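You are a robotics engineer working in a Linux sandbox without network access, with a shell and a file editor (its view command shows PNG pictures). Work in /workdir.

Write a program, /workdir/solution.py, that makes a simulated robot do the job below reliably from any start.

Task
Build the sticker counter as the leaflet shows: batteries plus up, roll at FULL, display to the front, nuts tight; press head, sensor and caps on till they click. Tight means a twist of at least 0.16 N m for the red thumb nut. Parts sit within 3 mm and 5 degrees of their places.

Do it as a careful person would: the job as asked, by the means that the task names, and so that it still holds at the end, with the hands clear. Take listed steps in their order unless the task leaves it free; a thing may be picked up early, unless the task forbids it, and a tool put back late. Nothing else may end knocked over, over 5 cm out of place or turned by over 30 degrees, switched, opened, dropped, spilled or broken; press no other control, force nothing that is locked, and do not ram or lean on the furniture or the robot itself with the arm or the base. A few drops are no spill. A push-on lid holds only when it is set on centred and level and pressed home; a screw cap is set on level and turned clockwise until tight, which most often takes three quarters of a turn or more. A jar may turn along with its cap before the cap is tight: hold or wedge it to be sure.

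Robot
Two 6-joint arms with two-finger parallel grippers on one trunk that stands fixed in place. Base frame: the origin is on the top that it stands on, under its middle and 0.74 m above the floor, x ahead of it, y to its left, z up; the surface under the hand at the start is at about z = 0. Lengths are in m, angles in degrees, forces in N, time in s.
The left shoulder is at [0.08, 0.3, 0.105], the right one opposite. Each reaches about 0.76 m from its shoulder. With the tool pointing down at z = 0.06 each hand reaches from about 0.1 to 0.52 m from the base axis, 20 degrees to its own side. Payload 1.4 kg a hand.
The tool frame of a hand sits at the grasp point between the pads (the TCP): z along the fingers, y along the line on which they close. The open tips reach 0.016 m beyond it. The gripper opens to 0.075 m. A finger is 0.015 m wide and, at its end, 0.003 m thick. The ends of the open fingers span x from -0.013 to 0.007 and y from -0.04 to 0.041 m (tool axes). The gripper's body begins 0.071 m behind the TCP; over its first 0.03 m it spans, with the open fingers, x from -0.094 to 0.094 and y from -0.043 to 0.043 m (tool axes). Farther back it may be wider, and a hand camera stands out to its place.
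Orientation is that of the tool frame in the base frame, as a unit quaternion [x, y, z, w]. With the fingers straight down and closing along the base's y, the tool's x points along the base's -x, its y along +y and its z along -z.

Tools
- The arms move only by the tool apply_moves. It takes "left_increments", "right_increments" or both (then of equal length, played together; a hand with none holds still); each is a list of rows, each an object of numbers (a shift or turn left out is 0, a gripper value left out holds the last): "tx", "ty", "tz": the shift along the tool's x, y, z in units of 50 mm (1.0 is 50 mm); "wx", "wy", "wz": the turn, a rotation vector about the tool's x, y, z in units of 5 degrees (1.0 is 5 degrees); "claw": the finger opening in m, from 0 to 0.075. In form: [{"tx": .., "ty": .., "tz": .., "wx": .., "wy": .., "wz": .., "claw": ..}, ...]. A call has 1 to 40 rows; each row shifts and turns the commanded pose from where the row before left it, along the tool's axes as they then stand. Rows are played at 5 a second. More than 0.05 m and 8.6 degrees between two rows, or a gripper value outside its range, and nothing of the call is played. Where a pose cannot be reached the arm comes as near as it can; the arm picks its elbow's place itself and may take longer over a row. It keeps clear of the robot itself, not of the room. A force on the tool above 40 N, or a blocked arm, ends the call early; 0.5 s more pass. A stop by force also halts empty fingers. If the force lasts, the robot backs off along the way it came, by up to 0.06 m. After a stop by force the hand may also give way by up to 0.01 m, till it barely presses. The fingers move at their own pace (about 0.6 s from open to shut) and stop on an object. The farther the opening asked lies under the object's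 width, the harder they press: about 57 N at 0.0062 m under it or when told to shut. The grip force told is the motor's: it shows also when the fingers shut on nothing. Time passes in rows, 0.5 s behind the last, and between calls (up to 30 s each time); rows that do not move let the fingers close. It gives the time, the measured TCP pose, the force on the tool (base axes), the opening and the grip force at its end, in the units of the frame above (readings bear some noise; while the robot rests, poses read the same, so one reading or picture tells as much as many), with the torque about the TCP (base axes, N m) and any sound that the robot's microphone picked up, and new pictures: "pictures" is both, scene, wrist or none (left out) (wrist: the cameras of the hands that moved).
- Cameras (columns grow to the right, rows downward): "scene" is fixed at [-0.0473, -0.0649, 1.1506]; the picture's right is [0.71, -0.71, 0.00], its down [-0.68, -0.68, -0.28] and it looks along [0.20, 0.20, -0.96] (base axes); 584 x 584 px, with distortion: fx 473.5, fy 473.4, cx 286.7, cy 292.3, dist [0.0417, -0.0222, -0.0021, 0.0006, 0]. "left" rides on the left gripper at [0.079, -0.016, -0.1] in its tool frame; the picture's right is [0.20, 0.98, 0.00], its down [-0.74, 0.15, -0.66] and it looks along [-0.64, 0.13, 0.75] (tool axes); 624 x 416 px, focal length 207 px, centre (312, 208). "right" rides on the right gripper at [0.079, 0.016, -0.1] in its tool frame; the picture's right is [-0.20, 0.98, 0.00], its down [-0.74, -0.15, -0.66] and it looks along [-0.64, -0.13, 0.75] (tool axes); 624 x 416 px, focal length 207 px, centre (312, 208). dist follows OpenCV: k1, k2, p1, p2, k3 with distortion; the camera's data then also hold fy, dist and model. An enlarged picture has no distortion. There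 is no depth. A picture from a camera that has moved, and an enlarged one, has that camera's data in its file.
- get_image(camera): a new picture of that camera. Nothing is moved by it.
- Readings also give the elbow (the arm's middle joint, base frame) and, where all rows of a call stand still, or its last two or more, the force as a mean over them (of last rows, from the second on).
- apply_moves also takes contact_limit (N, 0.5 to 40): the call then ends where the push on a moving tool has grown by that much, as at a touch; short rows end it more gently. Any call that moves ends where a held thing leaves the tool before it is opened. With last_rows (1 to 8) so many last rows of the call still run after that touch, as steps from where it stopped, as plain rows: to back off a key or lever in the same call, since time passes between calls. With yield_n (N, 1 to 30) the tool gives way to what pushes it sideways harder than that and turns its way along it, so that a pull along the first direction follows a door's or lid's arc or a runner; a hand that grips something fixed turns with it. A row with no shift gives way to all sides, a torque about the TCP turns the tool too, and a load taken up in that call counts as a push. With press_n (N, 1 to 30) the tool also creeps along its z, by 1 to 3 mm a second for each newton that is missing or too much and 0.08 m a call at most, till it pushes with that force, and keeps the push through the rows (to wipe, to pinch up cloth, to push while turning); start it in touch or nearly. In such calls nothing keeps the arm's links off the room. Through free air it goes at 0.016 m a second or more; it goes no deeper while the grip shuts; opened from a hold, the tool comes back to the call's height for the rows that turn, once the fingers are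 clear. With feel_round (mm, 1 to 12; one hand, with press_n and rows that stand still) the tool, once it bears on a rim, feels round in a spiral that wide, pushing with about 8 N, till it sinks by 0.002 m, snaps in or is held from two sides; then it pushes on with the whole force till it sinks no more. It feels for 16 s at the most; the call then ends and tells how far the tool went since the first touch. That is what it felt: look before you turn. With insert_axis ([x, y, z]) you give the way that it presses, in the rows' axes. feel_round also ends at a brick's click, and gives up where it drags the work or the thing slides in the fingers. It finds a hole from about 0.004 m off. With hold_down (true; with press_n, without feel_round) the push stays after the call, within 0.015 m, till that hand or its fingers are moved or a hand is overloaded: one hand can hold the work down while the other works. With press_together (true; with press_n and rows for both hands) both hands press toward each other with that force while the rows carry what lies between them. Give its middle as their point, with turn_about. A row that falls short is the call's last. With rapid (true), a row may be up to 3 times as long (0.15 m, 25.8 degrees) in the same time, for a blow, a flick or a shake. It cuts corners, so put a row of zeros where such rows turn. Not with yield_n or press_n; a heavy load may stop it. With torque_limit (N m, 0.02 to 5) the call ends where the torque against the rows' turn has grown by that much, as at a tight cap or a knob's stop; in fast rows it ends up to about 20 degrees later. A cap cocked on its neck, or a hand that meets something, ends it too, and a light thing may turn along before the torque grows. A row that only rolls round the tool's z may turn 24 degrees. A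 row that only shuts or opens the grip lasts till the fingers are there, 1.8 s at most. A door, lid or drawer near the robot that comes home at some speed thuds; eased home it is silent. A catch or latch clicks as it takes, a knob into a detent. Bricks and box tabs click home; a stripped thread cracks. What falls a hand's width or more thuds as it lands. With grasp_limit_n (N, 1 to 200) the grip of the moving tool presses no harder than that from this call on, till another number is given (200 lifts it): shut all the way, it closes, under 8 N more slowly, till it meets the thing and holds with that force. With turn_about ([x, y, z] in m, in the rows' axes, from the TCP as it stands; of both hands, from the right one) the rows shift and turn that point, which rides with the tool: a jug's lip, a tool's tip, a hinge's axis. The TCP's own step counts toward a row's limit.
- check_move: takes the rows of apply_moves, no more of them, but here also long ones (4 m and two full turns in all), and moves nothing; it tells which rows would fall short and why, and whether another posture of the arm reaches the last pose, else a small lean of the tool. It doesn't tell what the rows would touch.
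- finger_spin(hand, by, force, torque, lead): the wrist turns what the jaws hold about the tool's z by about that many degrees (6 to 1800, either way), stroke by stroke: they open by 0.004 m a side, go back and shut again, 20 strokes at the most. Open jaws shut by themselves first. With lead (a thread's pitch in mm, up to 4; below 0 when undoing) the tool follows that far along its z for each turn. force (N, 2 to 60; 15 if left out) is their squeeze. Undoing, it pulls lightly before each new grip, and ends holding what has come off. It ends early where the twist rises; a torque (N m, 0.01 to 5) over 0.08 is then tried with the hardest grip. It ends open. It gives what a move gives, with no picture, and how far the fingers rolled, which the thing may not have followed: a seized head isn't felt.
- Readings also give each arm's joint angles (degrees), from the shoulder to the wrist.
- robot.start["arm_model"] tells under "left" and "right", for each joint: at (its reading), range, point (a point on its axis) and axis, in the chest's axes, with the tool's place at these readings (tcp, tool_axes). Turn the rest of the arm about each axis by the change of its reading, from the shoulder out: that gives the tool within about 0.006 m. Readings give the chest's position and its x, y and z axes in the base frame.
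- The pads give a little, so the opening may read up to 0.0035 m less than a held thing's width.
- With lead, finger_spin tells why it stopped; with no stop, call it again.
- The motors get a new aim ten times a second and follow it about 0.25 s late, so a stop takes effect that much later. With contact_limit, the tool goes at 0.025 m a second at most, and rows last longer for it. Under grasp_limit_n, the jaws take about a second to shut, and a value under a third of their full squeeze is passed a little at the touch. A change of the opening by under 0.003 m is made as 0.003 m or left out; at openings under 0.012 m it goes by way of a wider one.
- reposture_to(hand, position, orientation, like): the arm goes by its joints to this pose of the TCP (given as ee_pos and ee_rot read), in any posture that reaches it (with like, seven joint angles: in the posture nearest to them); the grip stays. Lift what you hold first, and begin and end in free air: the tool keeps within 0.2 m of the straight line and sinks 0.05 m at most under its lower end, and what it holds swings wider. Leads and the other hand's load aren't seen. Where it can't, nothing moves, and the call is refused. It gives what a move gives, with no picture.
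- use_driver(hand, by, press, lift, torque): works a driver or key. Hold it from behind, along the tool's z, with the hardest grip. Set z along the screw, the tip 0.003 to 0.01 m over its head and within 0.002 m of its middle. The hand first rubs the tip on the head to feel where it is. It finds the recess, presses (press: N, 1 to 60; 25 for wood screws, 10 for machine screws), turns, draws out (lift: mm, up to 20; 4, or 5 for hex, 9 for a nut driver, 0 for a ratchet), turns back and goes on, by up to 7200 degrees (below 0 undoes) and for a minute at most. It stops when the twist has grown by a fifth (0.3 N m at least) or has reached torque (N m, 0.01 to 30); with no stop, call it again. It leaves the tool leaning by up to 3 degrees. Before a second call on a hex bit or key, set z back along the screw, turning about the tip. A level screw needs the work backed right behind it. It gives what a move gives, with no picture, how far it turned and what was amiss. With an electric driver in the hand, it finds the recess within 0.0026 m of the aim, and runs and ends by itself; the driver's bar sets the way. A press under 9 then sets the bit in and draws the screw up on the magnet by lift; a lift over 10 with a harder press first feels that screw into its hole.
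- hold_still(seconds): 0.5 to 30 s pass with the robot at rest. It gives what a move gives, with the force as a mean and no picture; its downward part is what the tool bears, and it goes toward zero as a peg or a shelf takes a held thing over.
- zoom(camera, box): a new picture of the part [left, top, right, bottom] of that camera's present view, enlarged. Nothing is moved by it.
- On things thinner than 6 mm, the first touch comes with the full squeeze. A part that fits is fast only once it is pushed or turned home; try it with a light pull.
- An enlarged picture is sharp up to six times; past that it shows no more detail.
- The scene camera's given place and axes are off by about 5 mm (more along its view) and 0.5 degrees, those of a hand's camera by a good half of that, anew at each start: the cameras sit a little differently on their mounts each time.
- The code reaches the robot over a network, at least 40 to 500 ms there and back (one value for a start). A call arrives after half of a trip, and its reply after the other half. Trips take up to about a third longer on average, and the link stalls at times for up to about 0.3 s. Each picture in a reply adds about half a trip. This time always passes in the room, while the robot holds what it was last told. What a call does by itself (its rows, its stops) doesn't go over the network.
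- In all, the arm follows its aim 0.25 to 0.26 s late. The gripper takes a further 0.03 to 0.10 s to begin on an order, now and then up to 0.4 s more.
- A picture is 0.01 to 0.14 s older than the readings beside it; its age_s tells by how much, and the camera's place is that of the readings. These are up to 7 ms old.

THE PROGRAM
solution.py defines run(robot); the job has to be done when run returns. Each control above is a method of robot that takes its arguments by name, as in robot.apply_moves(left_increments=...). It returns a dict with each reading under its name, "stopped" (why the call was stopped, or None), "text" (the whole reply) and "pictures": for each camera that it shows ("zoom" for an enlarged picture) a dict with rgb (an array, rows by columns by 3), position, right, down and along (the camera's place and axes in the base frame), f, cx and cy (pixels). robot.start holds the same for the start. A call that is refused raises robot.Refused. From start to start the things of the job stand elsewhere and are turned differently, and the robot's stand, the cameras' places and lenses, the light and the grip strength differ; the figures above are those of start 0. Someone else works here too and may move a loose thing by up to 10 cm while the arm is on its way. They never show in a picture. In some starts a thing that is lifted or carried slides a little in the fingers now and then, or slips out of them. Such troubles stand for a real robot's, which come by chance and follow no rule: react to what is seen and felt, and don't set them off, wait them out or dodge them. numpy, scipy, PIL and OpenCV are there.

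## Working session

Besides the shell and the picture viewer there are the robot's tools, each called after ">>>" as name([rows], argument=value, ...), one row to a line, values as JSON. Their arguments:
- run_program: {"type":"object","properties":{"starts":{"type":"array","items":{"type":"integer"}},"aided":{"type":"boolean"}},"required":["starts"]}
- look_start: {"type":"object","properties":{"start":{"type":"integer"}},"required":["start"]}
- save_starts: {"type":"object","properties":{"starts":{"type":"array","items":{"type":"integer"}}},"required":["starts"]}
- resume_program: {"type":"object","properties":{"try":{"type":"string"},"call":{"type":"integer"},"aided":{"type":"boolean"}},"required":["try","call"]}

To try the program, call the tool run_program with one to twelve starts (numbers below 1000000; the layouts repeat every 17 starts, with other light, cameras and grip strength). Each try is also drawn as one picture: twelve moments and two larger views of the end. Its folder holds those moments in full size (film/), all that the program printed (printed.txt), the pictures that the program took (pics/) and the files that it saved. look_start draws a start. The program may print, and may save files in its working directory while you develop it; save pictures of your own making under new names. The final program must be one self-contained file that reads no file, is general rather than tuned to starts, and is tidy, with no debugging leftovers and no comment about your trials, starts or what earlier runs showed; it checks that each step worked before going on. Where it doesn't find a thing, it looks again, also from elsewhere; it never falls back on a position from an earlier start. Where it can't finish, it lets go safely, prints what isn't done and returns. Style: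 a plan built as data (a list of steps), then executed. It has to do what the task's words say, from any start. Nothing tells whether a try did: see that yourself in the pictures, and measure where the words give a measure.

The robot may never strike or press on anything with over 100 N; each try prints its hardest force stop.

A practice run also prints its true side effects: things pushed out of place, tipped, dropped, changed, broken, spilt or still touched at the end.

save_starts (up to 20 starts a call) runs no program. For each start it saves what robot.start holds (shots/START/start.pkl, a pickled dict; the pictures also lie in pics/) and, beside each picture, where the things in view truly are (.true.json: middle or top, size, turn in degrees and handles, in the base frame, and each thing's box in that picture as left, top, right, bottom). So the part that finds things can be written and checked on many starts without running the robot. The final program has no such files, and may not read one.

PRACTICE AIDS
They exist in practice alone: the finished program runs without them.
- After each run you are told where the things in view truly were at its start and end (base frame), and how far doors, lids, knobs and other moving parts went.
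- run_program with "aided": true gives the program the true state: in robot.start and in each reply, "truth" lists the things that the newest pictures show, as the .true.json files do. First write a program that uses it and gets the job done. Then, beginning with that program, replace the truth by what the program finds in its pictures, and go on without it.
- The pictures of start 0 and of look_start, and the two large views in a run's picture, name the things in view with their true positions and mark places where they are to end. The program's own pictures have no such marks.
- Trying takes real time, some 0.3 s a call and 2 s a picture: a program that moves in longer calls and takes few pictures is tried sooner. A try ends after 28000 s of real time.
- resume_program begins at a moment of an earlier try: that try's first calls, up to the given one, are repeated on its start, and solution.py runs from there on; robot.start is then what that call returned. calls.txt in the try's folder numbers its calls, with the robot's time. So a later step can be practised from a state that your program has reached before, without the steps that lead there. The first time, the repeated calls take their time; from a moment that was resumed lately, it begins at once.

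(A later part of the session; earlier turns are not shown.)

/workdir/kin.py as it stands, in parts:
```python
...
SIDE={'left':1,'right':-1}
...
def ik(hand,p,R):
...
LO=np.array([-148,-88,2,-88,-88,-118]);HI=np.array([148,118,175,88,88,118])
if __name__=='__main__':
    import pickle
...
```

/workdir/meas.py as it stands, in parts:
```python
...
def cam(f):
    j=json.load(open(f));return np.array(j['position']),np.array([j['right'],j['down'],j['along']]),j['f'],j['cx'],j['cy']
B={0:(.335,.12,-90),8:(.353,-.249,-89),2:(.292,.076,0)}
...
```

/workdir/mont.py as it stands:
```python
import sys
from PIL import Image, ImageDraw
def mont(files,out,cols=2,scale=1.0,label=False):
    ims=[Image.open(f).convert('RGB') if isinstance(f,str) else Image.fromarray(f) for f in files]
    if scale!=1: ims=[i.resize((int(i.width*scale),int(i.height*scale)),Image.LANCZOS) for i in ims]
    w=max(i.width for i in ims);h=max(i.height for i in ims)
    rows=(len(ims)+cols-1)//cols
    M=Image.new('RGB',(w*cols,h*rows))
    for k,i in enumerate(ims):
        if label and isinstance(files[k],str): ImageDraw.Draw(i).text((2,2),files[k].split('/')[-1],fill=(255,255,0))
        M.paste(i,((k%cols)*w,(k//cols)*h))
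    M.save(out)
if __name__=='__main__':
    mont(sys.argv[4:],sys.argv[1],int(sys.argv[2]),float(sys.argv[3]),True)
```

```bash
cd /workdir; cat > vis0.py <<'EOF'
import numpy as np, cv2
from scipy.spatial.transform import Rotation as Rot
MM=0.001
def rot(v): return Rot.from_rotvec(v).as_matrix()
def unit(v): return v/np.maximum(np.linalg.norm(v,axis=-1,keepdims=True),1e-12)
def pose(R=None,p=(0,0,0)):
    T=np.eye(4);T[:3,3]=p
    if R is not None: T[:3,:3]=R
    return T
def inv(T): return pose(T[:3,:3].T,-T[:3,:3].T@T[:3,3])
def put(T,X): return np.asarray(X,float)@T[:3,:3].T+T[:3,3]
def twist(x): return pose(rot(x[:3]),x[3:])
def untwist(T): return np.r_[Rot.from_matrix(T[:3,:3]).as_rotvec(),T[:3,3]]
class View:
    def __init__(s,pic):
        s.rgb=pic['rgb'];s.img=s.rgb.astype(np.float32)
        u,_,vt=np.linalg.svd(np.array([pic['right'],pic['down'],pic['along']]).T)
        s.T=pose(u@vt,pic['position']);s.f=pic['f'];s.c=np.array([pic['cx'],pic['cy']])-0.5
        s.size=np.array(s.rgb.shape[1::-1])
    def pix(s,Xc): return s.c+s.f*Xc[...,:2]/np.maximum(Xc[...,2:],1e-3)
    def at(s,uv,img=None):
        uv=uv.astype(np.float32)
        return cv2.remap(s.img if img is None else img,uv[...,0],uv[...,1],cv2.INTER_LINEAR,borderMode=cv2.BORDER_REPLICATE)
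def spaced(a,b,step):
    n=max(2,int(np.linalg.norm(b-a)/step));return a+(b-a)*((np.arange(n)+.5)/n)[:,None]
class Ring:
    planes=None
    def __init__(s,x,y,r,z,stuff,out=1): s.c,s.r,s.stuff,s.out=np.array([x,y,z])*MM,r*MM,stuff,out
    def edges(s,eye,step):
        n=int(np.clip(2*np.pi*s.r/step,10,90));a=np.arange(n)*2*np.pi/n
        N=np.c_[np.cos(a),np.sin(a),0*a]
        yield s.c+s.r*N,np.c_[-N[:,1],N[:,0],0*a],N*s.out,s.stuff
class Drum:
    def __init__(s,x,y,r,z0,z1,stuff,top=True,foot=True):
        s.c,s.r,s.z,s.stuff=np.array([x,y])*MM,r*MM,np.array([z0,z1])*MM,stuff
        s.rings=[Ring(x,y,r,z,stuff) for z,on in((z0,foot),(z1,top)) if on]
        a=np.arange(12)*np.pi/6;N=np.c_[np.cos(a),np.sin(a)]
        s.planes=np.r_[np.c_[N,0*a,N@s.c+.95*s.r],[[0,0,1,s.z[1]-.2*MM],[0,0,-1,-s.z[0]-.2*MM]]]
    def edges(s,eye,step):
        for r in s.rings: yield from r.edges(eye,step)
        d=eye[:2]-s.c;L=np.linalg.norm(d)
        if L>s.r:
            for k in(-1,1):
                a=np.arctan2(d[1],d[0])+k*np.arccos(s.r/L);n=np.array([np.cos(a),np.sin(a),0]);f=np.r_[s.c,0]+s.r*n
                X=spaced(f+[0,0,s.z[0]],f+[0,0,s.z[1]],step)
                yield X,np.tile([0,0,1.],(len(X),1)),np.tile(n,(len(X),1)),s.stuff
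class Block:
    def __init__(s,x,y,sx,sy,z0,z1,stuff,soft=0):
        s.c=np.array([x,y,(z0+z1)/2])*MM;s.h=np.array([sx,sy,z1-z0])*MM/2;s.soft=soft*MM;s.stuff=stuff
        N=np.r_[np.eye(3),-np.eye(3)];s.planes=np.c_[N,N@s.c+np.tile(s.h,2)-.2*MM-.45*s.soft]
    def edges(s,eye,step):
        E=np.eye(3);h=s.h-s.soft
        for k in range(3):
            i,j=(k+1)%3,(k+2)%3
            for a in(-1,1):
                for b in(-1,1):
                    m=s.c+a*h[i]*E[i]+b*h[j]*E[j];v=eye-m;v[k]=0
                    fa,fb=a*v[i]>s.soft,b*v[j]>s.soft
                    if not(fa or fb) or (fa and fb and s.soft>1.2*MM): continue
                    n=unit(np.cross(E[k],v));n=n*np.sign(n@(a*E[i]+b*E[j]))
                    if fa and fb: m=m+.7*s.soft*(a*E[i]+b*E[j])
                    else: m=m+s.soft*n
                    X=spaced(m-h[k]*E[k],m+h[k]*E[k],step)
                    yield X,np.tile(E[k],(len(X),1)),np.tile(n,(len(X),1)),s.stuff
class Hull:
    def __init__(s,pts):
        from scipy.spatial import ConvexHull
        e=np.unique(np.round(ConvexHull(pts).equations,6),axis=0);s.planes=np.c_[e[:,:3],-e[:,3]]
    def edges(s,eye,step): return ()
def hidden(pieces,eye,X):
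    out=np.zeros(len(X),bool);d=X-eye
    for p in pieces:
        if p.planes is None: continue
        den=d@p.planes[:,:3].T;num=p.planes[:,3]-p.planes[:,:3]@eye
        t=num/np.where(abs(den)<1e-12,1e-12,den)
        t0=np.where(den<0,t,0).max(1);t1=np.where(den>=0,t,1).min(1)
        out|=np.maximum(t0,0)<np.minimum(t1,1)
    return out
def hand_model(width):
    out=[]
    for k in(-1,1):
        y=width/2/MM
        out.append(Hull(np.array([[x,k*(y+t),z] for x,t,z in[(-14,-.5,17),(8,-.5,17),(-14,4,17),(8,4,17),(12,-.5,-72),(12,30,-72),(12,30,-60),(-94,-.5,-72),(-94,15,-72)]])*MM))
    out.append(Block(-42,0,110,110,-200,-66,None))
    return out
def outline(model,T,view,px,screens=()):
    C=inv(view.T)@T;eye=inv(C)[:3,3]
    rows=[]
    for k,p in enumerate(model):
        if p.planes is None or not isinstance(p,Hull):
            c=np.r_[p.c,p.z.mean()] if isinstance(p,Drum) else p.c
            for X,D,N,st in p.edges(eye,px*max(np.linalg.norm(c-eye),.05)/view.f): rows.append((X,D,N,np.full(len(X),k)))
    X,D,N,K=(np.concatenate(a) for a in zip(*rows))
    Xc=put(C,X);uv=view.pix(Xc)
    ok=(Xc[:,2]>.02)&(uv>4).all(1)&(uv<view.size-5).all(1)
    X,D,N,K=X[ok],D[ok],N[ok],K[ok]
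    ok=~hidden(model,eye,X)
    for m,Tm in screens:
        M=inv(Tm)@T;ok&=~hidden(m,put(M,eye),put(M,X))
    X,D,N,K=X[ok],D[ok],N[ok],K[ok]
    uv=view.pix(put(C,X));t=unit(view.pix(put(C,X+1e-4*D))-uv);n=np.c_[-t[:,1],t[:,0]]
    n*=np.sign(((view.pix(put(C,X+1e-4*N))-uv)*n).sum(1)+1e-12)[:,None]
    return X,uv,n,K
def candidates(view,uv,n,reach):
    s=np.arange(-reach-3,reach+4.);t=np.c_[n[:,1],-n[:,0]]
    P=sum(view.at(uv[:,None]+s[None,:,None]*n[:,None]+k*t[:,None]) for k in(-1.5,0,1.5))/3
    G=(P[:,3:-1]-P[:,1:-3])*.5+(P[:,4:]-P[:,:-4])*.25;g=np.linalg.norm(G,axis=2)
    a,b,c=g[:,:-2],g[:,1:-1],g[:,2:]
    peak=(b>=a)&(b>c)
    off=s[3:-3]+np.clip(.5*(a-c)/np.minimum(a-2*b+c,-1e-6),-.5,.5)
    inner,outer=P[:,:-6],P[:,6:]
    st=b/(P[:,3:-3].mean(2)+30)
    return off,np.where(peak,st,0),inner,outer
def fit(model,T,views,info,screens=(),reaches=(12,6,3,2),px=6,T0=None,dbg=None):
    T0=T if T0 is None else T0
    for reach in reaches:
        data=[]
        for v in views:
            X,uv,n,K=outline(model,T,v,px,screens)
            if not len(X): continue
            rc=int(reach*max(1,(v.f/views[0].f)**.7))+1
            off,st,inner,outer=candidates(v,uv,n,rc)
            w=np.clip((st-.05)/.25,0,1)
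            pl=np.array([model[k].stuff=='plate' for k in K])
            w[pl]*=(outer.mean(2)>1.3*inner.mean(2))[pl]*(inner.mean(2)<110)[pl]*3
            data.append((v,X,uv,n,K,off,w,rc))
        for it in range(5):
            H=info.copy();g=-info@untwist(inv(T0)@T);rep=[]
            for v,X,uv,n,K,off,w,rc in data:
                C=inv(v.T)@T;Xc=put(C,X);cur=((v.pix(Xc)-uv)*n).sum(1)
                sig=max(rc*.5*.75**it,.6)
                r=off-cur[:,None];e=w*np.exp(-.5*(r/sig)**2);tot=e.sum(1)
                res=(e*r).sum(1)/(tot+1e-9);wt=tot/(tot+.15)
                a=(v.f/Xc[:,2:])*np.c_[n,-(n*Xc[:,:2]).sum(1)/Xc[:,2]]@C[:3,:3]
                J=np.c_[np.cross(X,a),a];W=wt/(2.5*sig)**2
                H+=J.T@(J*W[:,None]);g+=J.T@(W*res);rep.append((v,X,uv,n,K,res,wt,J))
            T=T@twist(np.linalg.solve(H,g))
    if dbg is not None: dbg[:]=rep
    return T,np.linalg.inv(H),np.concatenate([r[6] for r in rep]).mean()
def search(model,T,view,tries,screens=(),blur=3):
    X,uv,n,K=outline(model,T,view,6,screens)
    L=cv2.GaussianBlur(np.log(view.img.mean(2)+20),(0,0),blur)
    G=np.dstack([cv2.Sobel(L,cv2.CV_32F,1,0),cv2.Sobel(L,cv2.CV_32F,0,1)])*blur/8
    C=inv(view.T)@np.array(tries)
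    P=view.pix(np.einsum('hij,nj->hni',C[:,:3,:3],X)+C[:,None,:3,3])
    s=np.clip((view.at(P,G)*n).sum(2),-.25,.25).mean(1)
    return tries[int(s.argmax())],s.max()
def draw(view,model,T,screens=(),sc=2,px=4,col=(255,0,0),im=None):
    im=cv2.resize(view.rgb,None,fx=sc,fy=sc,interpolation=cv2.INTER_CUBIC) if im is None else im
    X,uv,n,K=outline(model,T,view,px,screens)
    for u in uv: cv2.circle(im,tuple(np.round(((u+.5)*sc-.5)*16).astype(int)),10,col,-1,cv2.LINE_AA,4)
    return im
def base_model(g):
    m=[Block(0,0,280,150,0,g['H'],'plate',g['soft']),Block(0,g['hy'],g['hsx'],g['hsy'],g['H'],g['hz'],'black')]
    m+=[Ring(k*g['bx'],g['hy'],g['br'],g['hz'],'black',-1) for k in(-1,1)]
    for k in(-1,1): m+=[Drum(k*g['sx'],g['sy'],g['sr'],g['H'],g['sz'],'steel',foot=False),Drum(k*g['sx'],g['sy'],g['tr'],g['sz'],g['tz']-1,'steel',False,False),Ring(k*g['sx'],g['sy'],g['tr2'],g['tz'],'steel')]
    for i in'123':
        x,y=g['p%sx'%i],g['p%sy'%i];m+=[Drum(x,y,g['cr'],g['H'],g['cz'],'steel',foot=False),Drum(x,y,g['pr'],g['cz'],g['pz']-1,'steel',False,False),Ring(x,y,g['pr2'],g['pz'],'steel')]
    m+=[Block(g['kx'],g['ky'],g['ksx'],g['ksy'],g['H'],g['kz'],'black')]
    return m
G0=dict(H=20,soft=3,hy=42,hsx=46,hsy=22,hz=46,bx=12,br=7.6,sx=85,sy=22,sr=5,sz=86,tr=4,tz=100,tr2=3,p1x=-62,p1y=-54,p2x=58,p2y=-54,p3x=116,p3y=-50,cr=7,cz=34,pr=3,pz=78,pr2=2,kx=0,ky=-54,ksx=28,ksy=33,kz=29)
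EOF
cat > t1.py <<'EOF'
from vis0 import *
from kin import ik
import pickle,itertools,time
from mont import mont
np.set_printoptions(precision=1,suppress=True,linewidth=170)
M=base_model(G0);out={};ims=[]
for s in (12,5,16,4):
    L=pickle.load(open(f'runs/005_start{s}/log.pkl','rb'));b=[t for t in L[-1]['truth'] if 'base' in t['name']][0]
    B=pose(rot([0,0,np.radians(b['yaw'])]),[*b['centre'][:2],0]);L=L[:-1]
    for i,e in enumerate(L):
        if e['tag']!='view': continue
        h=e['cam'];vs=[View(e['pic'])]
        if i+1<len(L) and L[i+1]['tag']=='zoom': vs.append(View(L[i+1]['pic']))
        Tt=pose(Rot.from_quat(e['read'][h+'_ee_rot']).as_matrix(),e['read'][h+'_ee_pos']);sc=[(hand_model(.075),Tt)]
        t0=time.time()
        piv=pose(None,Tt[:3,3])
        tries=[piv@pose(rot(np.radians(a)))@inv(piv)@B for a in itertools.product(np.arange(-6,6.1,1.5),repeat=3)]
        T,q=search(M[:1],B,vs[0],tries,sc)
        T,cov,q2=fit(M,T,vs,np.diag([1/.1**2]*3+[1/.03**2]*3),sc)
        true=B@inv(T)@Tt
        dr=np.degrees(untwist(true@inv(Tt))[:3]);dp=(true[:3,3]-Tt[:3,3])*1000
        qa,qb=ik(h,true[:3,3],true[:3,:3]),ik(h,Tt[:3,3],Tt[:3,:3])
        if s in(12,5):print(s,h,'%.2f %.2f'%(q,q2),'rot',dr,'pos',dp,'q',qb,'dq',qa-qb if qa is not None else None,'%.2f'%(time.time()-t0))
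        out[s,i]=(h,vs,Tt,B,T,sc)
        if s==12 and i<9: ims+=[draw(v,M,T,sc,1.4) for v in vs]
mont(ims[:6],'v/a.png',2)
pickle.dump(out,open('t1.pkl','wb'))
EOF
python3 t1.py
```

```text
12 left 0.20 0.80 rot [ 2.6 -2.5  2.4] pos [ 0.1  0.7 -0.9] q [-37.3  18.   77.1  77.6   6.5 -42.3] dq [-1.6 -0.4  0.7 -0.1  4.1 -3.5] 0.14
12 left 0.21 0.78 rot [ 1.3 -3.1  2.7] pos [ 0.5 -1.6 -0.7] q [-51.8  42.3  36.6  82.   21.9 -47.9] dq [-1.4  0.   0.7 -0.3  4.4 -3.1] 0.07
12 left 0.21 0.75 rot [ 2.3 -1.   2.9] pos [-0.2  3.1 -3. ] q [-40.8  23.1  70.8  61.9 -16.7  33.5] dq [-0.9 -0.3  0.8 -0.4  3.8 -2.6] 0.06
12 left 0.22 0.76 rot [ 2.2 -1.2  2.9] pos [-0.9  2.4 -2.7] q [-37.   12.9  79.3  65.  -11.3  24.5] dq [-1.2 -0.5  1.1 -0.7  3.8 -2.8] 0.11
12 left 0.23 0.75 rot [ 2.6 -1.5  3.1] pos [ 1.2  3.5 -2.1] q [-46.4  22.2  64.5  73.3 -14.5  34.7] dq [-1.   0.   0.2 -0.1  4.1 -2.9] 0.09
12 left 0.21 0.72 rot [ 1.8 -2.8  2.8] pos [ 1.1  0.7 -1.7] q [-52.1   6.1  82.3  80.3   8.2 -36.1] dq [-1.6 -0.1  0.5  0.   4.1 -3.8] 0.10
12 left 0.20 0.72 rot [ 1.1 -2.6  3.1] pos [ 1.5  0.5 -3.2] q [-63.   36.   45.2  75.6   9.6 -21.9] dq [-1.1 -0.3  1.4 -0.8  4.2 -2.8] 0.14
12 left 0.19 0.73 rot [ 1.1 -2.6  2.6] pos [-0.5 -0.8 -3. ] q [-61.7  22.3  67.3  65.9  15.  -29.7] dq [-1.5  0.1  0.8 -0.4  4.3 -2.8] 0.09
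12 left 0.19 0.70 rot [ 2.  -2.4  2.7] pos [ 0.4  1.  -2.3] q [-57.7  18.2  67.5  76.7  -2.    7. ] dq [-1.4  0.1  0.4 -0.1  4.2 -3. ] 0.06
12 left 0.21 0.67 rot [ 0.9 -2.9  3.2] pos [ 0.8  0.6 -2.3] q [-61.3   1.4  88.1  68.4  14.8 -32.9] dq [-1.8 -0.1  0.9 -0.2  4.6 -3.7] 0.10
12 left 0.19 0.71 rot [ 2.1 -2.8  2.6] pos [ 0.6  2.7 -1. ] q [-54.4   8.4  89.3  72.5  -1.4  11.4] dq [-1.4 -0.2  0.6 -0.2  4.1 -3.3] 0.07
12 left 0.21 0.75 rot [ 1.6 -2.2  3.1] pos [ 2.2  2.8 -2.9] q [-56.6  40.7  36.7  80.9  -4.4  11.4] dq [-0.7 -1.   2.4 -1.4  3.9 -2.6] 0.05
12 left 0.22 0.75 rot [ 1.5 -2.2  2.9] pos [-0.8  0.2 -2.6] q [-48.5  29.4  52.9  74.4   5.8 -12.7] dq [-1.3 -0.7  1.8 -1.1  4.1 -2.9] 0.09
12 left 0.20 0.74 rot [ 1.3 -2.8  2.5] pos [-0.5 -0.7 -2.7] q [-62.4  35.1  51.   74.9   9.4 -25.9] dq [-1.4  0.1  0.6 -0.3  4.1 -2.7] 0.06
12 right 0.18 0.72 rot [-2.7  0.9  3.9] pos [ 5.1 -4.9 -3. ] q [ 53.9  10.3  83.4  72.9   3.5 -15.5] dq [-0.7  2.4 -2.3  2.9  0.1 -4.7] 0.10
12 right 0.18 0.71 rot [-2.   2.2  4. ] pos [ 3.9 -6.4 -1.4] q [39.7 11.9 84.2 75.  -3.  19.9] dq [-0.9  2.7 -2.9  3.   0.5 -4.9] 0.06
12 right 0.22 0.80 rot [-2.6  0.2  3.5] pos [ 4.9 -4.9 -4.2] q [ 50.6  15.7  70.   72.9  11.4 -27.3] dq [-0.6  2.4 -2.7  3.3 -0.  -4.4] 0.05
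12 right 0.16 0.65 rot [-3.2  1.2  3.8] pos [  6.3 -10.1  -3.3] q [57.1 11.8 84.5 71.4 -8.8 35.3] dq [-1.4  1.8 -1.6  2.3  0.2 -5.3] 0.10
12 right 0.21 0.68 rot [-1.7  1.6  4.6] pos [ 5.4 -8.6 -7.7] q [ 37.9  13.6  81.6  62.7 -11.8  26.8] dq [-1.7  1.3 -0.1  0.1  2.  -6.1] 0.05
12 right 0.21 0.73 rot [-3.8  1.2  3.8] pos [ 4.8 -8.7 -5.2] q [ 53.1   4.6  85.2  64.9 -15.7  29.9] dq [-1.3  1.7 -1.3  1.9  0.8 -5.4] 0.06
12 right 0.18 0.76 rot [-1.7  1.6  4. ] pos [ 2.9 -0.9 -1.5] q [ 37.8  15.3  76.   82.3   5.8 -44. ] dq [-0.   2.6 -3.   3.1 -0.  -4.1] 0.13
12 right 0.18 0.77 rot [-2.6  0.2  4.1] pos [ 5.1 -4.4 -4.6] q [ 58.8  39.7  43.   82.2  10.1 -34.5] dq [-0.4  4.  -6.1  5.3 -0.1 -4.8] 0.09
12 right 0.22 0.77 rot [-2.7  0.8  3.7] pos [ 4.1 -4.9 -4.6] q [ 42.4  13.   76.4  65.7   5.2 -10.7] dq [-0.6  2.4 -2.6  3.   0.3 -4.6] 0.10
12 right 0.18 0.76 rot [-2.7  0.5  4.1] pos [ 6.8 -6.1 -3.4] q [ 64.1  33.9  48.4  83.5   7.1 -26.4] dq [-0.9  3.2 -4.7  4.8  0.4 -5. ] 0.13
12 right 0.18 0.78 rot [-2.   1.5  3.9] pos [ 4.  -3.6 -3. ] q [ 33.5  11.4  86.2  66.4   5.3 -17.2] dq [-0.5  2.7 -2.9  3.   0.3 -4.4] 0.11
12 right 0.22 0.80 rot [-2.  -0.1  3.4] pos [ 3.6 -3.8 -3.8] q [ 49.9   8.6  86.7  65.5  21.5 -46.7] dq [-0.4  2.  -2.1  3.1 -0.1 -4.4] 0.09
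12 right 0.17 0.72 rot [-2.5  1.3  3.8] pos [ 6.6 -6.  -2.1] q [54.1 14.3 83.  74.9  1.4 -9.4] dq [-1.   2.5 -2.5  3.   0.1 -4.8] 0.16
12 right 0.18 0.74 rot [-2.5  0.8  3.8] pos [ 4.8 -4.7 -3.6] q [ 46.9   5.8  93.1  63.9   7.7 -23.7] dq [-0.7  2.4 -2.2  2.8  0.1 -4.6] 0.07
5 left 0.19 0.75 rot [0.4 1.  3.3] pos [-2.8 -0.5 -0.5] q [-30.4  12.1  84.6  76.3   6.5 -41.8] dq [-0.1  0.5 -0.5  1.4  0.2 -3.4] 0.17
5 left 0.18 0.77 rot [0.1 0.7 2.6] pos [-2.3  1.2 -5.3] q [-48.   29.8  57.2  74.4  22.1 -48.2] dq [-0.1  0.4  0.4  0.9  0.3 -2.9] 0.09
5 left 0.19 0.75 rot [0.8 3.1 2.7] pos [-8.8  8.2 -4.3] q [-35.5  15.5  81.1  59.4 -17.1  33.7] dq [ 0.6 -0.5  1.1  1.6 -0.2 -2.6] 0.10
5 left 0.18 0.73 rot [0.6 1.4 3. ] pos [-5.1  3.2 -4.7] q [-51.9  36.7  42.5  84.5   8.2 -26.9] dq [-0.  -0.4  1.6  0.6  0.1 -3.1] 0.16
5 left 0.20 0.74 rot [0.3 3.  3. ] pos [-8.4  5.7 -3.1] q [-30.7   6.6  86.8  63.9 -10.5  23.5] dq [ 0.6 -0.   0.3  2.  -0.3 -2.8] 0.10
5 left 0.21 0.78 rot [1.3 2.8 3.1] pos [-8.6  9.3 -3.5] q [-41.5  14.1  75.2  70.8 -14.5  34.7] dq [ 0.5 -0.6  1.2  1.7  0.  -2.9] 0.09
5 left 0.18 0.75 rot [0.5 1.1 3.3] pos [-3.8 -0.  -0. ] q [-32.   27.   63.9  83.8   2.7 -28. ] dq [-0.   0.3 -0.4  1.4  0.1 -3.4] 0.11
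5 left 0.19 0.73 rot [0.6 1.5 3.5] pos [-3.9  1.7 -0.9] q [-45.9  -1.9  90.5  80.    8.4 -36.4] dq [ 0.1  0.6 -0.4  1.8 -0.  -3.5] 0.09
5 left 0.20 0.71 rot [0.9 1.6 2.7] pos [-5.1  5.3 -7.1] q [-60.1  23.2  65.1  68.6  10.  -22.3] dq [-0.  -0.2  1.4  0.8  0.1 -2.9] 0.09
5 left 0.18 0.70 rot [0.5 1.4 2.4] pos [-5.1  4.4 -7.4] q [-58.3  12.9  79.7  63.4  15.4 -30.4] dq [-0.1 -0.2  1.5  0.6  0.1 -2.8] 0.16
5 left 0.20 0.70 rot [1.3 2.1 3. ] pos [-7.9  7.1 -3.7] q [-53.2   9.1  78.5  74.9  -2.1   7. ] dq [ 0.  -0.4  1.1  1.5  0.  -3.1] 0.09
5 left 0.21 0.71 rot [0.4 1.5 2.9] pos [-5.2  3.7 -4.6] q [-56.5  -6.9  95.6  69.6  15.2 -33.5] dq [-0.2  0.1  0.6  1.4  0.2 -3.4] 0.10
5 left 0.19 0.75 rot [1.1 2.9 2.8] pos [-7.9  9.  -4.6] q [-44.2  28.2  55.8  73.9 -12.2  28.1] dq [ 0.5 -0.8  1.8  1.2 -0.3 -2.6] 0.13
5 left 0.15 0.70 rot [1.3 1.9 3.4] pos [-7.8  7.1 -1.2] q [-47.9   0.3  97.7  72.9  -2.1  12. ] dq [ 0.4 -0.2  0.6  1.8 -0.1 -3.1] 0.10
5 right 0.18 0.71 rot [ 0.2 -1.5  0.6] pos [0.3 3.3 3.8] q [45.8 10.1 81.4 67.  -4.3 11.4] dq [ 0.8 -0.4 -0.2 -0.6 -1.  -0.2] 0.16
5 right 0.20 0.80 rot [ 0.3 -1.5  0.7] pos [-0.4  4.6  3.5] q [ 45.9  29.3  52.3  74.1   5.4 -12.9] dq [ 0.8 -0.4  0.  -0.9 -0.9 -0.3] 0.08
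5 right 0.17 0.69 rot [ 0.1 -1.6  0.6] pos [0.2 4.2 4. ] q [ 46.9   5.2  92.3  63.9   9.3 -25.7] dq [ 1.  -0.2 -0.5 -0.4 -1.2  0.1] 0.09
5 right 0.17 0.69 rot [ 0.3 -1.4  0.7] pos [-1.7  6.9  2.1] q [ 57.9  19.4  71.6  75.6   4.1 -16.4] dq [ 1.3  0.3 -0.8 -0.4 -1.1  0.3] 0.10
5 right 0.17 0.71 rot [ 0.1 -1.2  0.8] pos [0.6 4.2 2.4] q [45.6 19.9 73.9 77.2 -3.2 20.1] dq [ 0.8 -0.  -0.6 -0.4 -0.8 -0.2] 0.08
5 right 0.21 0.79 rot [ 0.3 -1.5  0.4] pos [-0.9  5.8  2.7] q [ 55.   26.3  54.6  77.7  10.8 -26.4] dq [ 1.   0.1 -0.6 -0.6 -1.3  0.2] 0.07
5 right 0.18 0.66 rot [ 0.  -1.3  0.6] pos [0.1 3.6 0.9] q [61.1 21.4 71.5 74.6 -8.9 35.6] dq [ 0.7  0.1 -0.3 -0.5 -1.1 -0.1] 0.17
5 right 0.17 0.75 rot [ 0.  -1.4  0.6] pos [0.1 2.  4.4] q [ 42.8  21.2  70.8  65.8 -11.6  26.6] dq [ 0.6 -0.6  0.2 -0.7 -0.9 -0.4] 0.08
5 right 0.20 0.73 rot [-0.  -1.3  0.6] pos [-2.1  3.5  3.2] q [ 57.4  12.6  76.2  65.7 -15.6  29.7] dq [ 1.1 -0.2 -0.2 -0.3 -1.2 -0.1] 0.10
5 right 0.20 0.75 rot [ 0.1 -1.7  0.6] pos [-1.4  5.1  4.2] q [ 47.1  20.9  66.1  67.2   4.4 -10. ] dq [ 1.1 -0.3 -0.3 -0.6 -1.3 -0.1] 0.14
5 right 0.17 0.77 rot [ 0.1 -1.5  0.6] pos [1.  4.5 3.4] q [ 39.4  18.7  76.1  68.8   5.  -16.8] dq [ 0.8 -0.2 -0.3 -0.7 -0.9 -0.1] 0.10
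5 right 0.21 0.79 rot [ 0.3 -1.6  0.5] pos [-2.3  6.   3.1] q [ 54.1  18.2  74.4  67.9  21.6 -46.5] dq [ 1.3 -0.1 -0.4 -0.8 -1.3  0.4] 0.07
5 right 0.16 0.66 rot [ 0.2 -1.3  0.5] pos [-0.1  6.7  0.7] q [58.4 23.6 70.1 78.4  1.4 -9.5] dq [ 1.   0.5 -1.  -0.5 -1.   0.3] 0.10
5 right 0.18 0.71 rot [ 0.1 -1.5  0.6] pos [-0.5  5.3  2.9] q [ 52.   13.6  84.2  64.5   7.8 -23.5] dq [ 1.1 -0.  -0.5 -0.6 -1.2  0.1] 0.06
```

View /workdir/v/a.png

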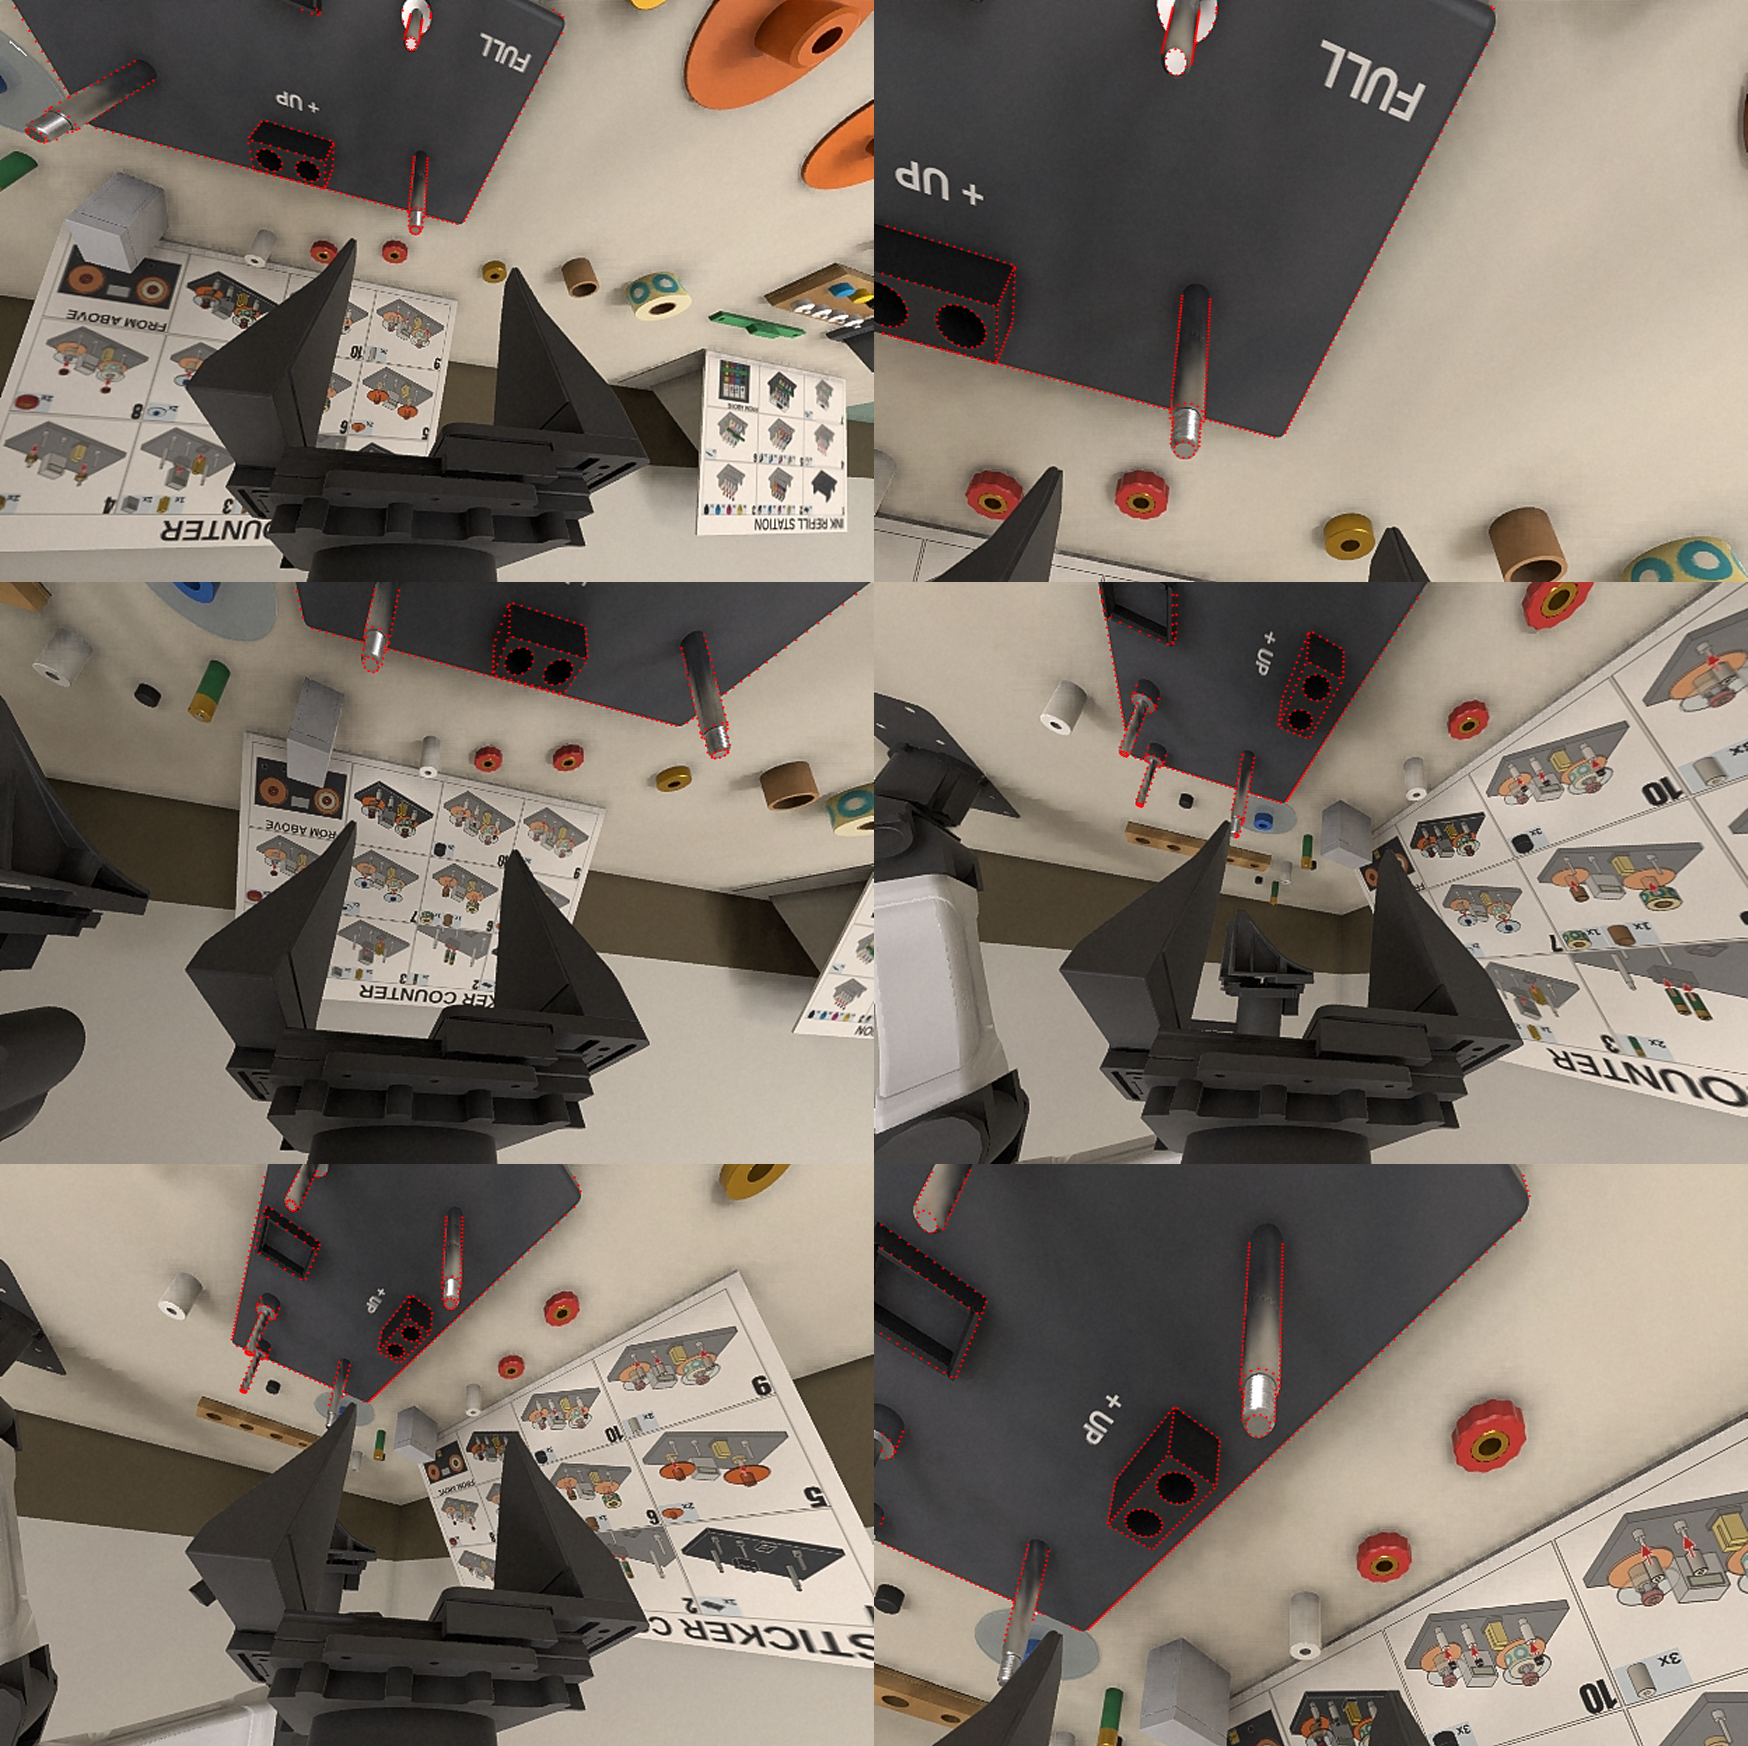

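```bash
cd /workdir; cat > geo.py <<'EOF'
from vis0 import *
def refine(make,g,cases,keys,info,rounds=4,reaches=(3,2)):
    """bundle adjust shape parameters; cases: list of [T,views,screens]"""
    g=dict(g)
    for rd in range(rounds):
        M=make(g);Ms=[make({**g,k:g[k]+.01}) for k in keys]
        H=np.eye(len(keys))/2.**2;b=np.zeros(len(keys));rr=[]
        for c in cases:
            dbg=[];c[0],_,q=fit(M,c[0],c[1],info,c[2],reaches=reaches,px=4,dbg=dbg);T=c[0]
            Js,Jg,R,W=[],[],[],[]
            for v,X,uv,n,K,res,wt,J in dbg:
                C=inv(v.T)@T;eye=inv(C)[:3,3];G=np.zeros((len(X),len(keys)))
                for k in set(K):
                    p=M[k];cc=np.r_[p.c,p.z.mean()] if isinstance(p,Drum) else p.c;st=4*max(np.linalg.norm(cc-eye),.05)/v.f
                    A=np.concatenate([e[0] for e in p.edges(eye,st)]);sel=np.where(K==k)[0]
                    idx=np.linalg.norm(X[sel,None]-A[None],axis=2).argmin(1)
                    for j,m in enumerate(Ms):
                        Bq=np.concatenate([e[0] for e in m[k].edges(eye,st)])
                        if Bq.shape==A.shape: G[sel,j]=((Bq-A)[idx]*J[sel,3:]).sum(1)/.01
                Js.append(J);Jg.append(G);R.append(res);W.append(wt)
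            J,G,R,W=map(np.concatenate,(Js,Jg,R,W));W=W/.5**2
            A=J.T@(J*W[:,None])+info;Bm=J.T@(G*W[:,None])
            H+=G.T@(G*W[:,None])-Bm.T@np.linalg.solve(A,Bm);b+=G.T@(W*R)-Bm.T@np.linalg.solve(A,J.T@(W*R));rr.append(np.sqrt((W*R*R).sum()/W.sum()))
        d=np.linalg.solve(H,b)*1.5
        for k,x in zip(keys,d): g[k]+=x
    sd=np.sqrt(np.diag(np.linalg.inv(H)))
    print('rms',np.round(np.mean(rr),3),' '.join('%s=%.2f(%.2f)'%(k,g[k],s) for k,s in zip(keys,sd)))
    return g
if __name__=='__main__':
    import pickle
    out=pickle.load(open('t1.pkl','rb'))
    cases=[[T,vs,sc] for h,vs,Tt,B,T,sc in out.values() if len(vs)>1]
    g=refine(base_model,G0,cases,[k for k in G0 if k not in('tz',)],np.diag([1/.1**2]*3+[1/.03**2]*3),rounds=8)
    pickle.dump(g,open('g.pkl','wb'))
EOF
time python3 geo.py
```

```text
rms 0.4 H=19.74(0.03) soft=5.13(0.05) hy=41.67(0.02) hsx=45.75(0.02) hsy=21.91(0.02) hz=45.19(0.03) bx=11.99(0.01) br=7.49(0.01) sx=85.03(0.01) sy=21.54(0.02) sr=4.95(0.00) sz=84.89(0.04) tr=4.00(0.01) tr2=2.95(0.01) p1x=-61.96(0.02) p1y=-54.48(0.01) p2x=58.03(0.02) p2y=-54.42(0.01) p3x=116.03(0.02) p3y=-50.33(0.02) cr=6.98(0.01) cz=33.36(0.03) pr=2.95(0.00) pz=77.38(0.03) pr2=2.02(0.01) kx=0.01(0.01) ky=-54.36(0.01) ksx=28.62(0.02) ksy=32.81(0.02) kz=28.90(0.03)
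real	1m3.016s
user	1m7.980s
sys	0m0.711s
```

```bash
cd /workdir; sed -i "s/Block(0,0,280,150,0,g\['H'\]/Block(0,0,g.get('L',280),g.get('W',150),g.get('z0',0),g['H']/" vis0.py; cat > t2.py <<'EOF'
from geo import *
import pickle
out=pickle.load(open('t1.pkl','rb'))
cases=[[T,vs,sc] for h,vs,Tt,B,T,sc in out.values() if len(vs)>1]
g=dict(G0,z0=-1,soft=4.5,L=280,W=150,ksx=28.6,ksy=32.6)
g=refine(base_model,g,cases,['z0','soft','L','W','H','hz','sz','tz','pz','kz','hsx','hsy','ksx','ksy','p3y'],np.diag([1/.1**2]*3+[1/.03**2]*3),rounds=7)
pickle.dump(g,open('g.pkl','wb'))
EOF
time python3 t2.py
cat > t3.py <<'EOF'
from vis0 import *
from kin import ik,SIDE
import pickle
from scipy.optimize import least_squares
np.set_printoptions(precision=2,suppress=True,linewidth=170)
out=pickle.load(open('t1.pkl','rb'));g=pickle.load(open('g.pkl','rb'));M=base_model(g)
def fk(h,q):
    T=pose(rot([0,0,q[0]]),[.06,.3*SIDE[h],.105])@pose(rot([0,q[1],0]),[.02,0,0])@pose(rot([0,q[2]-np.pi/2,0]),[0,0,.264])@pose(rot([0,q[3],0]),[.245,0,.06])@pose(rot([0,0,q[4]]),[.074,0,0])@pose(rot([0,np.pi/2,0]))@pose(rot([0,0,q[5]]))@pose(None,[.044,0,.1663])
    return T
D={}
for (s,i),(h,vs,Tt,B,T,sc) in out.items():
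    T,cov,q=fit(M,T,vs,np.diag([1/.1**2]*3+[1/.03**2]*3),sc,reaches=(3,2))
    cam=pose(np.array([[.2,.98,0],[-.74,.15,-.66],[-.64,.13,.75]]).T)
    q=np.radians(ik(h,Tt[:3,3],Tt[:3,:3]))
    D.setdefault((s,h),[]).append((q,Tt,B,T,cov,inv(Tt)@vs[0].T))
pickle.dump(D,open('t3.pkl','wb'))
for h in SIDE:
    C=np.mean([d[5] for s in(12,5,16,4) for d in D[s,h]],0);print(h,np.array2string(C,precision=5))
for s in(12,5,16,4):
  for mode in(0,1,2):
    def res(x,rep=False):
        r=[];E=[]
        for k,h in enumerate(SIDE):
            y=x[3+24*k:][:24];prev=None
            for q,Tt,B,T,cov,C in D[s,h]:
                sg=np.sign(q-prev) if prev is not None else 0*q;prev=q
                dq=y[:6].copy()
                if mode>=1:
                    F=fk(h,q);rr=np.hypot(F[0,3]-.06,F[1,3]-.3*SIDE[h]);dq[1]+=y[12]*(rr-.4)/.2;dq[2]+=y[13]*(np.sin(q[1]+q[2])-.9);dq[3]+=y[14]*(np.sin(q[1]+q[2]+q[3])-.3)
                if mode>=2: dq+=y[18:]*sg
                true=fk(h,q+dq)@C@twist(y[6:12])@inv(C)
                Bt=B@pose(rot([0,0,x[0]]),[x[1],x[2],0])
                e=inv(true)@Bt@inv(T)@Tt
                e=untwist(e);E.append(np.r_[np.degrees(e[:3]),e[3:]*1000]);r+=list(e[:3]/.003)+list(e[3:]/.0007)
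            r+=list(y[:6]/.05)+list(y[6:9]/.005)+list(y[9:12]/.003)+list(y[12:]/.03)
        if rep: return np.array(E)
        return np.r_[r,x[0]/.01,x[1:3]/.001]
    x=least_squares(res,np.zeros(51),x_scale=.01).x
    print(s,mode,'rms',np.sqrt((res(x,True)**2).mean(0)))
    if mode==2:
      for k in(0,1): y=x[3+24*k:][:24];print('   dq',np.degrees(y[:6]),'cam',np.degrees(y[6:9]),y[9:12]*1000,'flex',np.degrees(y[12:15]),'play',np.degrees(y[18:]))
EOF
time python3 t3.py
```

```text
rms 0.388 z0=2.14(0.04) soft=3.68(0.05) L=279.36(0.04) W=149.06(0.03) H=20.01(0.03) hz=45.58(0.02) sz=85.27(0.04) tz=100.08(0.03) pz=78.00(0.03) kz=29.53(0.03) hsx=45.72(0.02) hsy=21.85(0.02) ksx=28.53(0.02) ksy=32.70(0.02) p3y=-49.93(0.01)
left [[ 0.20326 -0.73841 -0.64299  0.07906]
 [ 0.97912  0.15268  0.13419 -0.01652]
 [-0.00092 -0.65684  0.75403 -0.09958]
 [ 0.       0.       0.       1.     ]]
right [[-0.20218 -0.73825 -0.64352  0.07859]
 [ 0.97935 -0.15261 -0.13261  0.01632]
 [-0.00031 -0.65704  0.75385 -0.09965]
 [ 0.       0.       0.       1.     ]]
12 0 rms [0.13 0.13 0.13 0.64 0.92 0.58]
12 1 rms [0.13 0.12 0.13 0.61 0.9  0.58]
12 2 rms [0.11 0.11 0.13 0.5  0.59 0.53]
   dq [-1.4   0.28  0.27 -0.18  3.79 -2.39] cam [-0.18  0.01 -0.04] [ 0.67 -1.24 -1.81] flex [0.14 0.3  0.36] play [-0.11  0.02  0.04 -0.   -0.07 -0.05]
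   dq [-0.53  0.96  0.28  1.53  0.01 -3.69] cam [0.16 0.08 0.03] [-0.04  5.01  1.49] flex [0.24 0.04 0.32] play [-0.12 -0.08 -0.03  0.04 -0.09 -0.03]
5 0 rms [0.14 0.14 0.14 0.56 0.57 0.9 ]
5 1 rms [0.12 0.13 0.14 0.47 0.55 0.9 ]
5 2 rms [0.12 0.12 0.13 0.46 0.55 0.86]
   dq [ 0.95  0.6  -0.03  1.68  0.15 -3.1 ] cam [-0.09 -0.28 -0.21] [-2.84 -2.47 -3.03] flex [0.12 0.05 1.  ] play [-0.02 -0.06 -0.03 -0.02  0.02 -0.01]
   dq [ 1.03 -0.08 -0.32 -0.49 -0.9  -0.62] cam [-0.    0.09  0.1 ] [-0.81  1.36  2.03] flex [0.12 0.4  0.14] play [-0.01  0.04  0.01 -0.1  -0.06 -0.03]
16 0 rms [0.32 0.37 0.77 1.75 2.34 2.28]
16 1 rms [0.28 0.44 0.77 1.74 2.24 2.03]
16 2 rms [0.28 0.43 0.74 1.84 2.21 1.98]
   dq [-2.2   0.01  0.18 -1.33  2.42  0.89] cam [ 0.05 -0.02 -0.01] [-0.34  3.    2.16] flex [0.51 0.25 0.72] play [-0.01 -0.03 -0.05  0.01 -0.09 -0.06]
   dq [ 0.23 -0.56  1.47  1.95 -1.97  3.18] cam [ 0.35 -0.02  0.02] [-0.03  0.5   4.43] flex [-1.07  1.81  0.87] play [-0.06 -0.04 -0.12 -0.03 -0.17  0.26]
4 0 rms [0.16 0.51 0.37 1.59 1.04 0.88]
4 1 rms [0.15 0.51 0.36 1.48 1.1  0.84]
4 2 rms [0.11 0.46 0.31 1.55 0.7  0.9 ]
   dq [-0.13  0.04  0.49 -0.91 -1.6   2.71] cam [0.04 0.1  0.13] [-0.55  0.71  3.22] flex [0.27 0.05 0.28] play [-0.1  -0.03 -0.06 -0.03 -0.06 -0.01]
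   dq [ 0.06  2.35 -3.2   4.79 -3.63 -0.77] cam [0.   0.45 0.37] [ 0.07 -3.37  3.57] flex [-0.47  0.2   0.82] play [-0.19 -0.16 -0.07 -0.11 -0.16 -0.31]
real	0m43.866s
user	0m43.114s
sys	0m0.851s

real	0m42.299s
user	0m49.666s
sys	0m0.523s
```

```bash
cd /workdir; cat > t4.py <<'EOF'
import pickle,numpy as np,cv2
from mont import mont
ims=[]
for s in (0,1,3,4,7,8,9,13,14,15,16,12):
    p=pickle.load(open(f'shots/{s}/start.pkl','rb'))['pictures']['scene']
    y,x=np.meshgrid(np.arange(.9,-1,-1/300),np.arange(.9,-.15,-1/300))
    d=np.dstack([x,y,0*x])-p['position'];z=d@p['along'];a=d@p['right']/z;b=d@p['down']/z;r=a*a+b*b;k=p.get('dist',[0]*5)
    f=1+k[0]*r+k[1]*r*r
    im=cv2.remap(p['rgb'],(p['cx']+p['f']*a*f).astype('f4'),(p['cy']+p['f']*b*f).astype('f4'),cv2.INTER_LINEAR)
    for v in np.arange(-.8,.9,.1):
        u=int((.9-v)*300);cv2.line(im,(u,0),(u,8),(255,0,0));cv2.putText(im,'%.1f'%v,(u-10,20),0,.3,(255,0,0))
        for w in np.arange(0,.9,.1): cv2.circle(im,(u,int((.9-w)*300)),1,(255,0,0),-1)
    cv2.putText(im,str(s),(5,50),0,.7,(255,255,0),2);ims.append(im)
mont(ims,'v/a.png',3)
EOF
python3 t4.py
```

```text
(no output)
```

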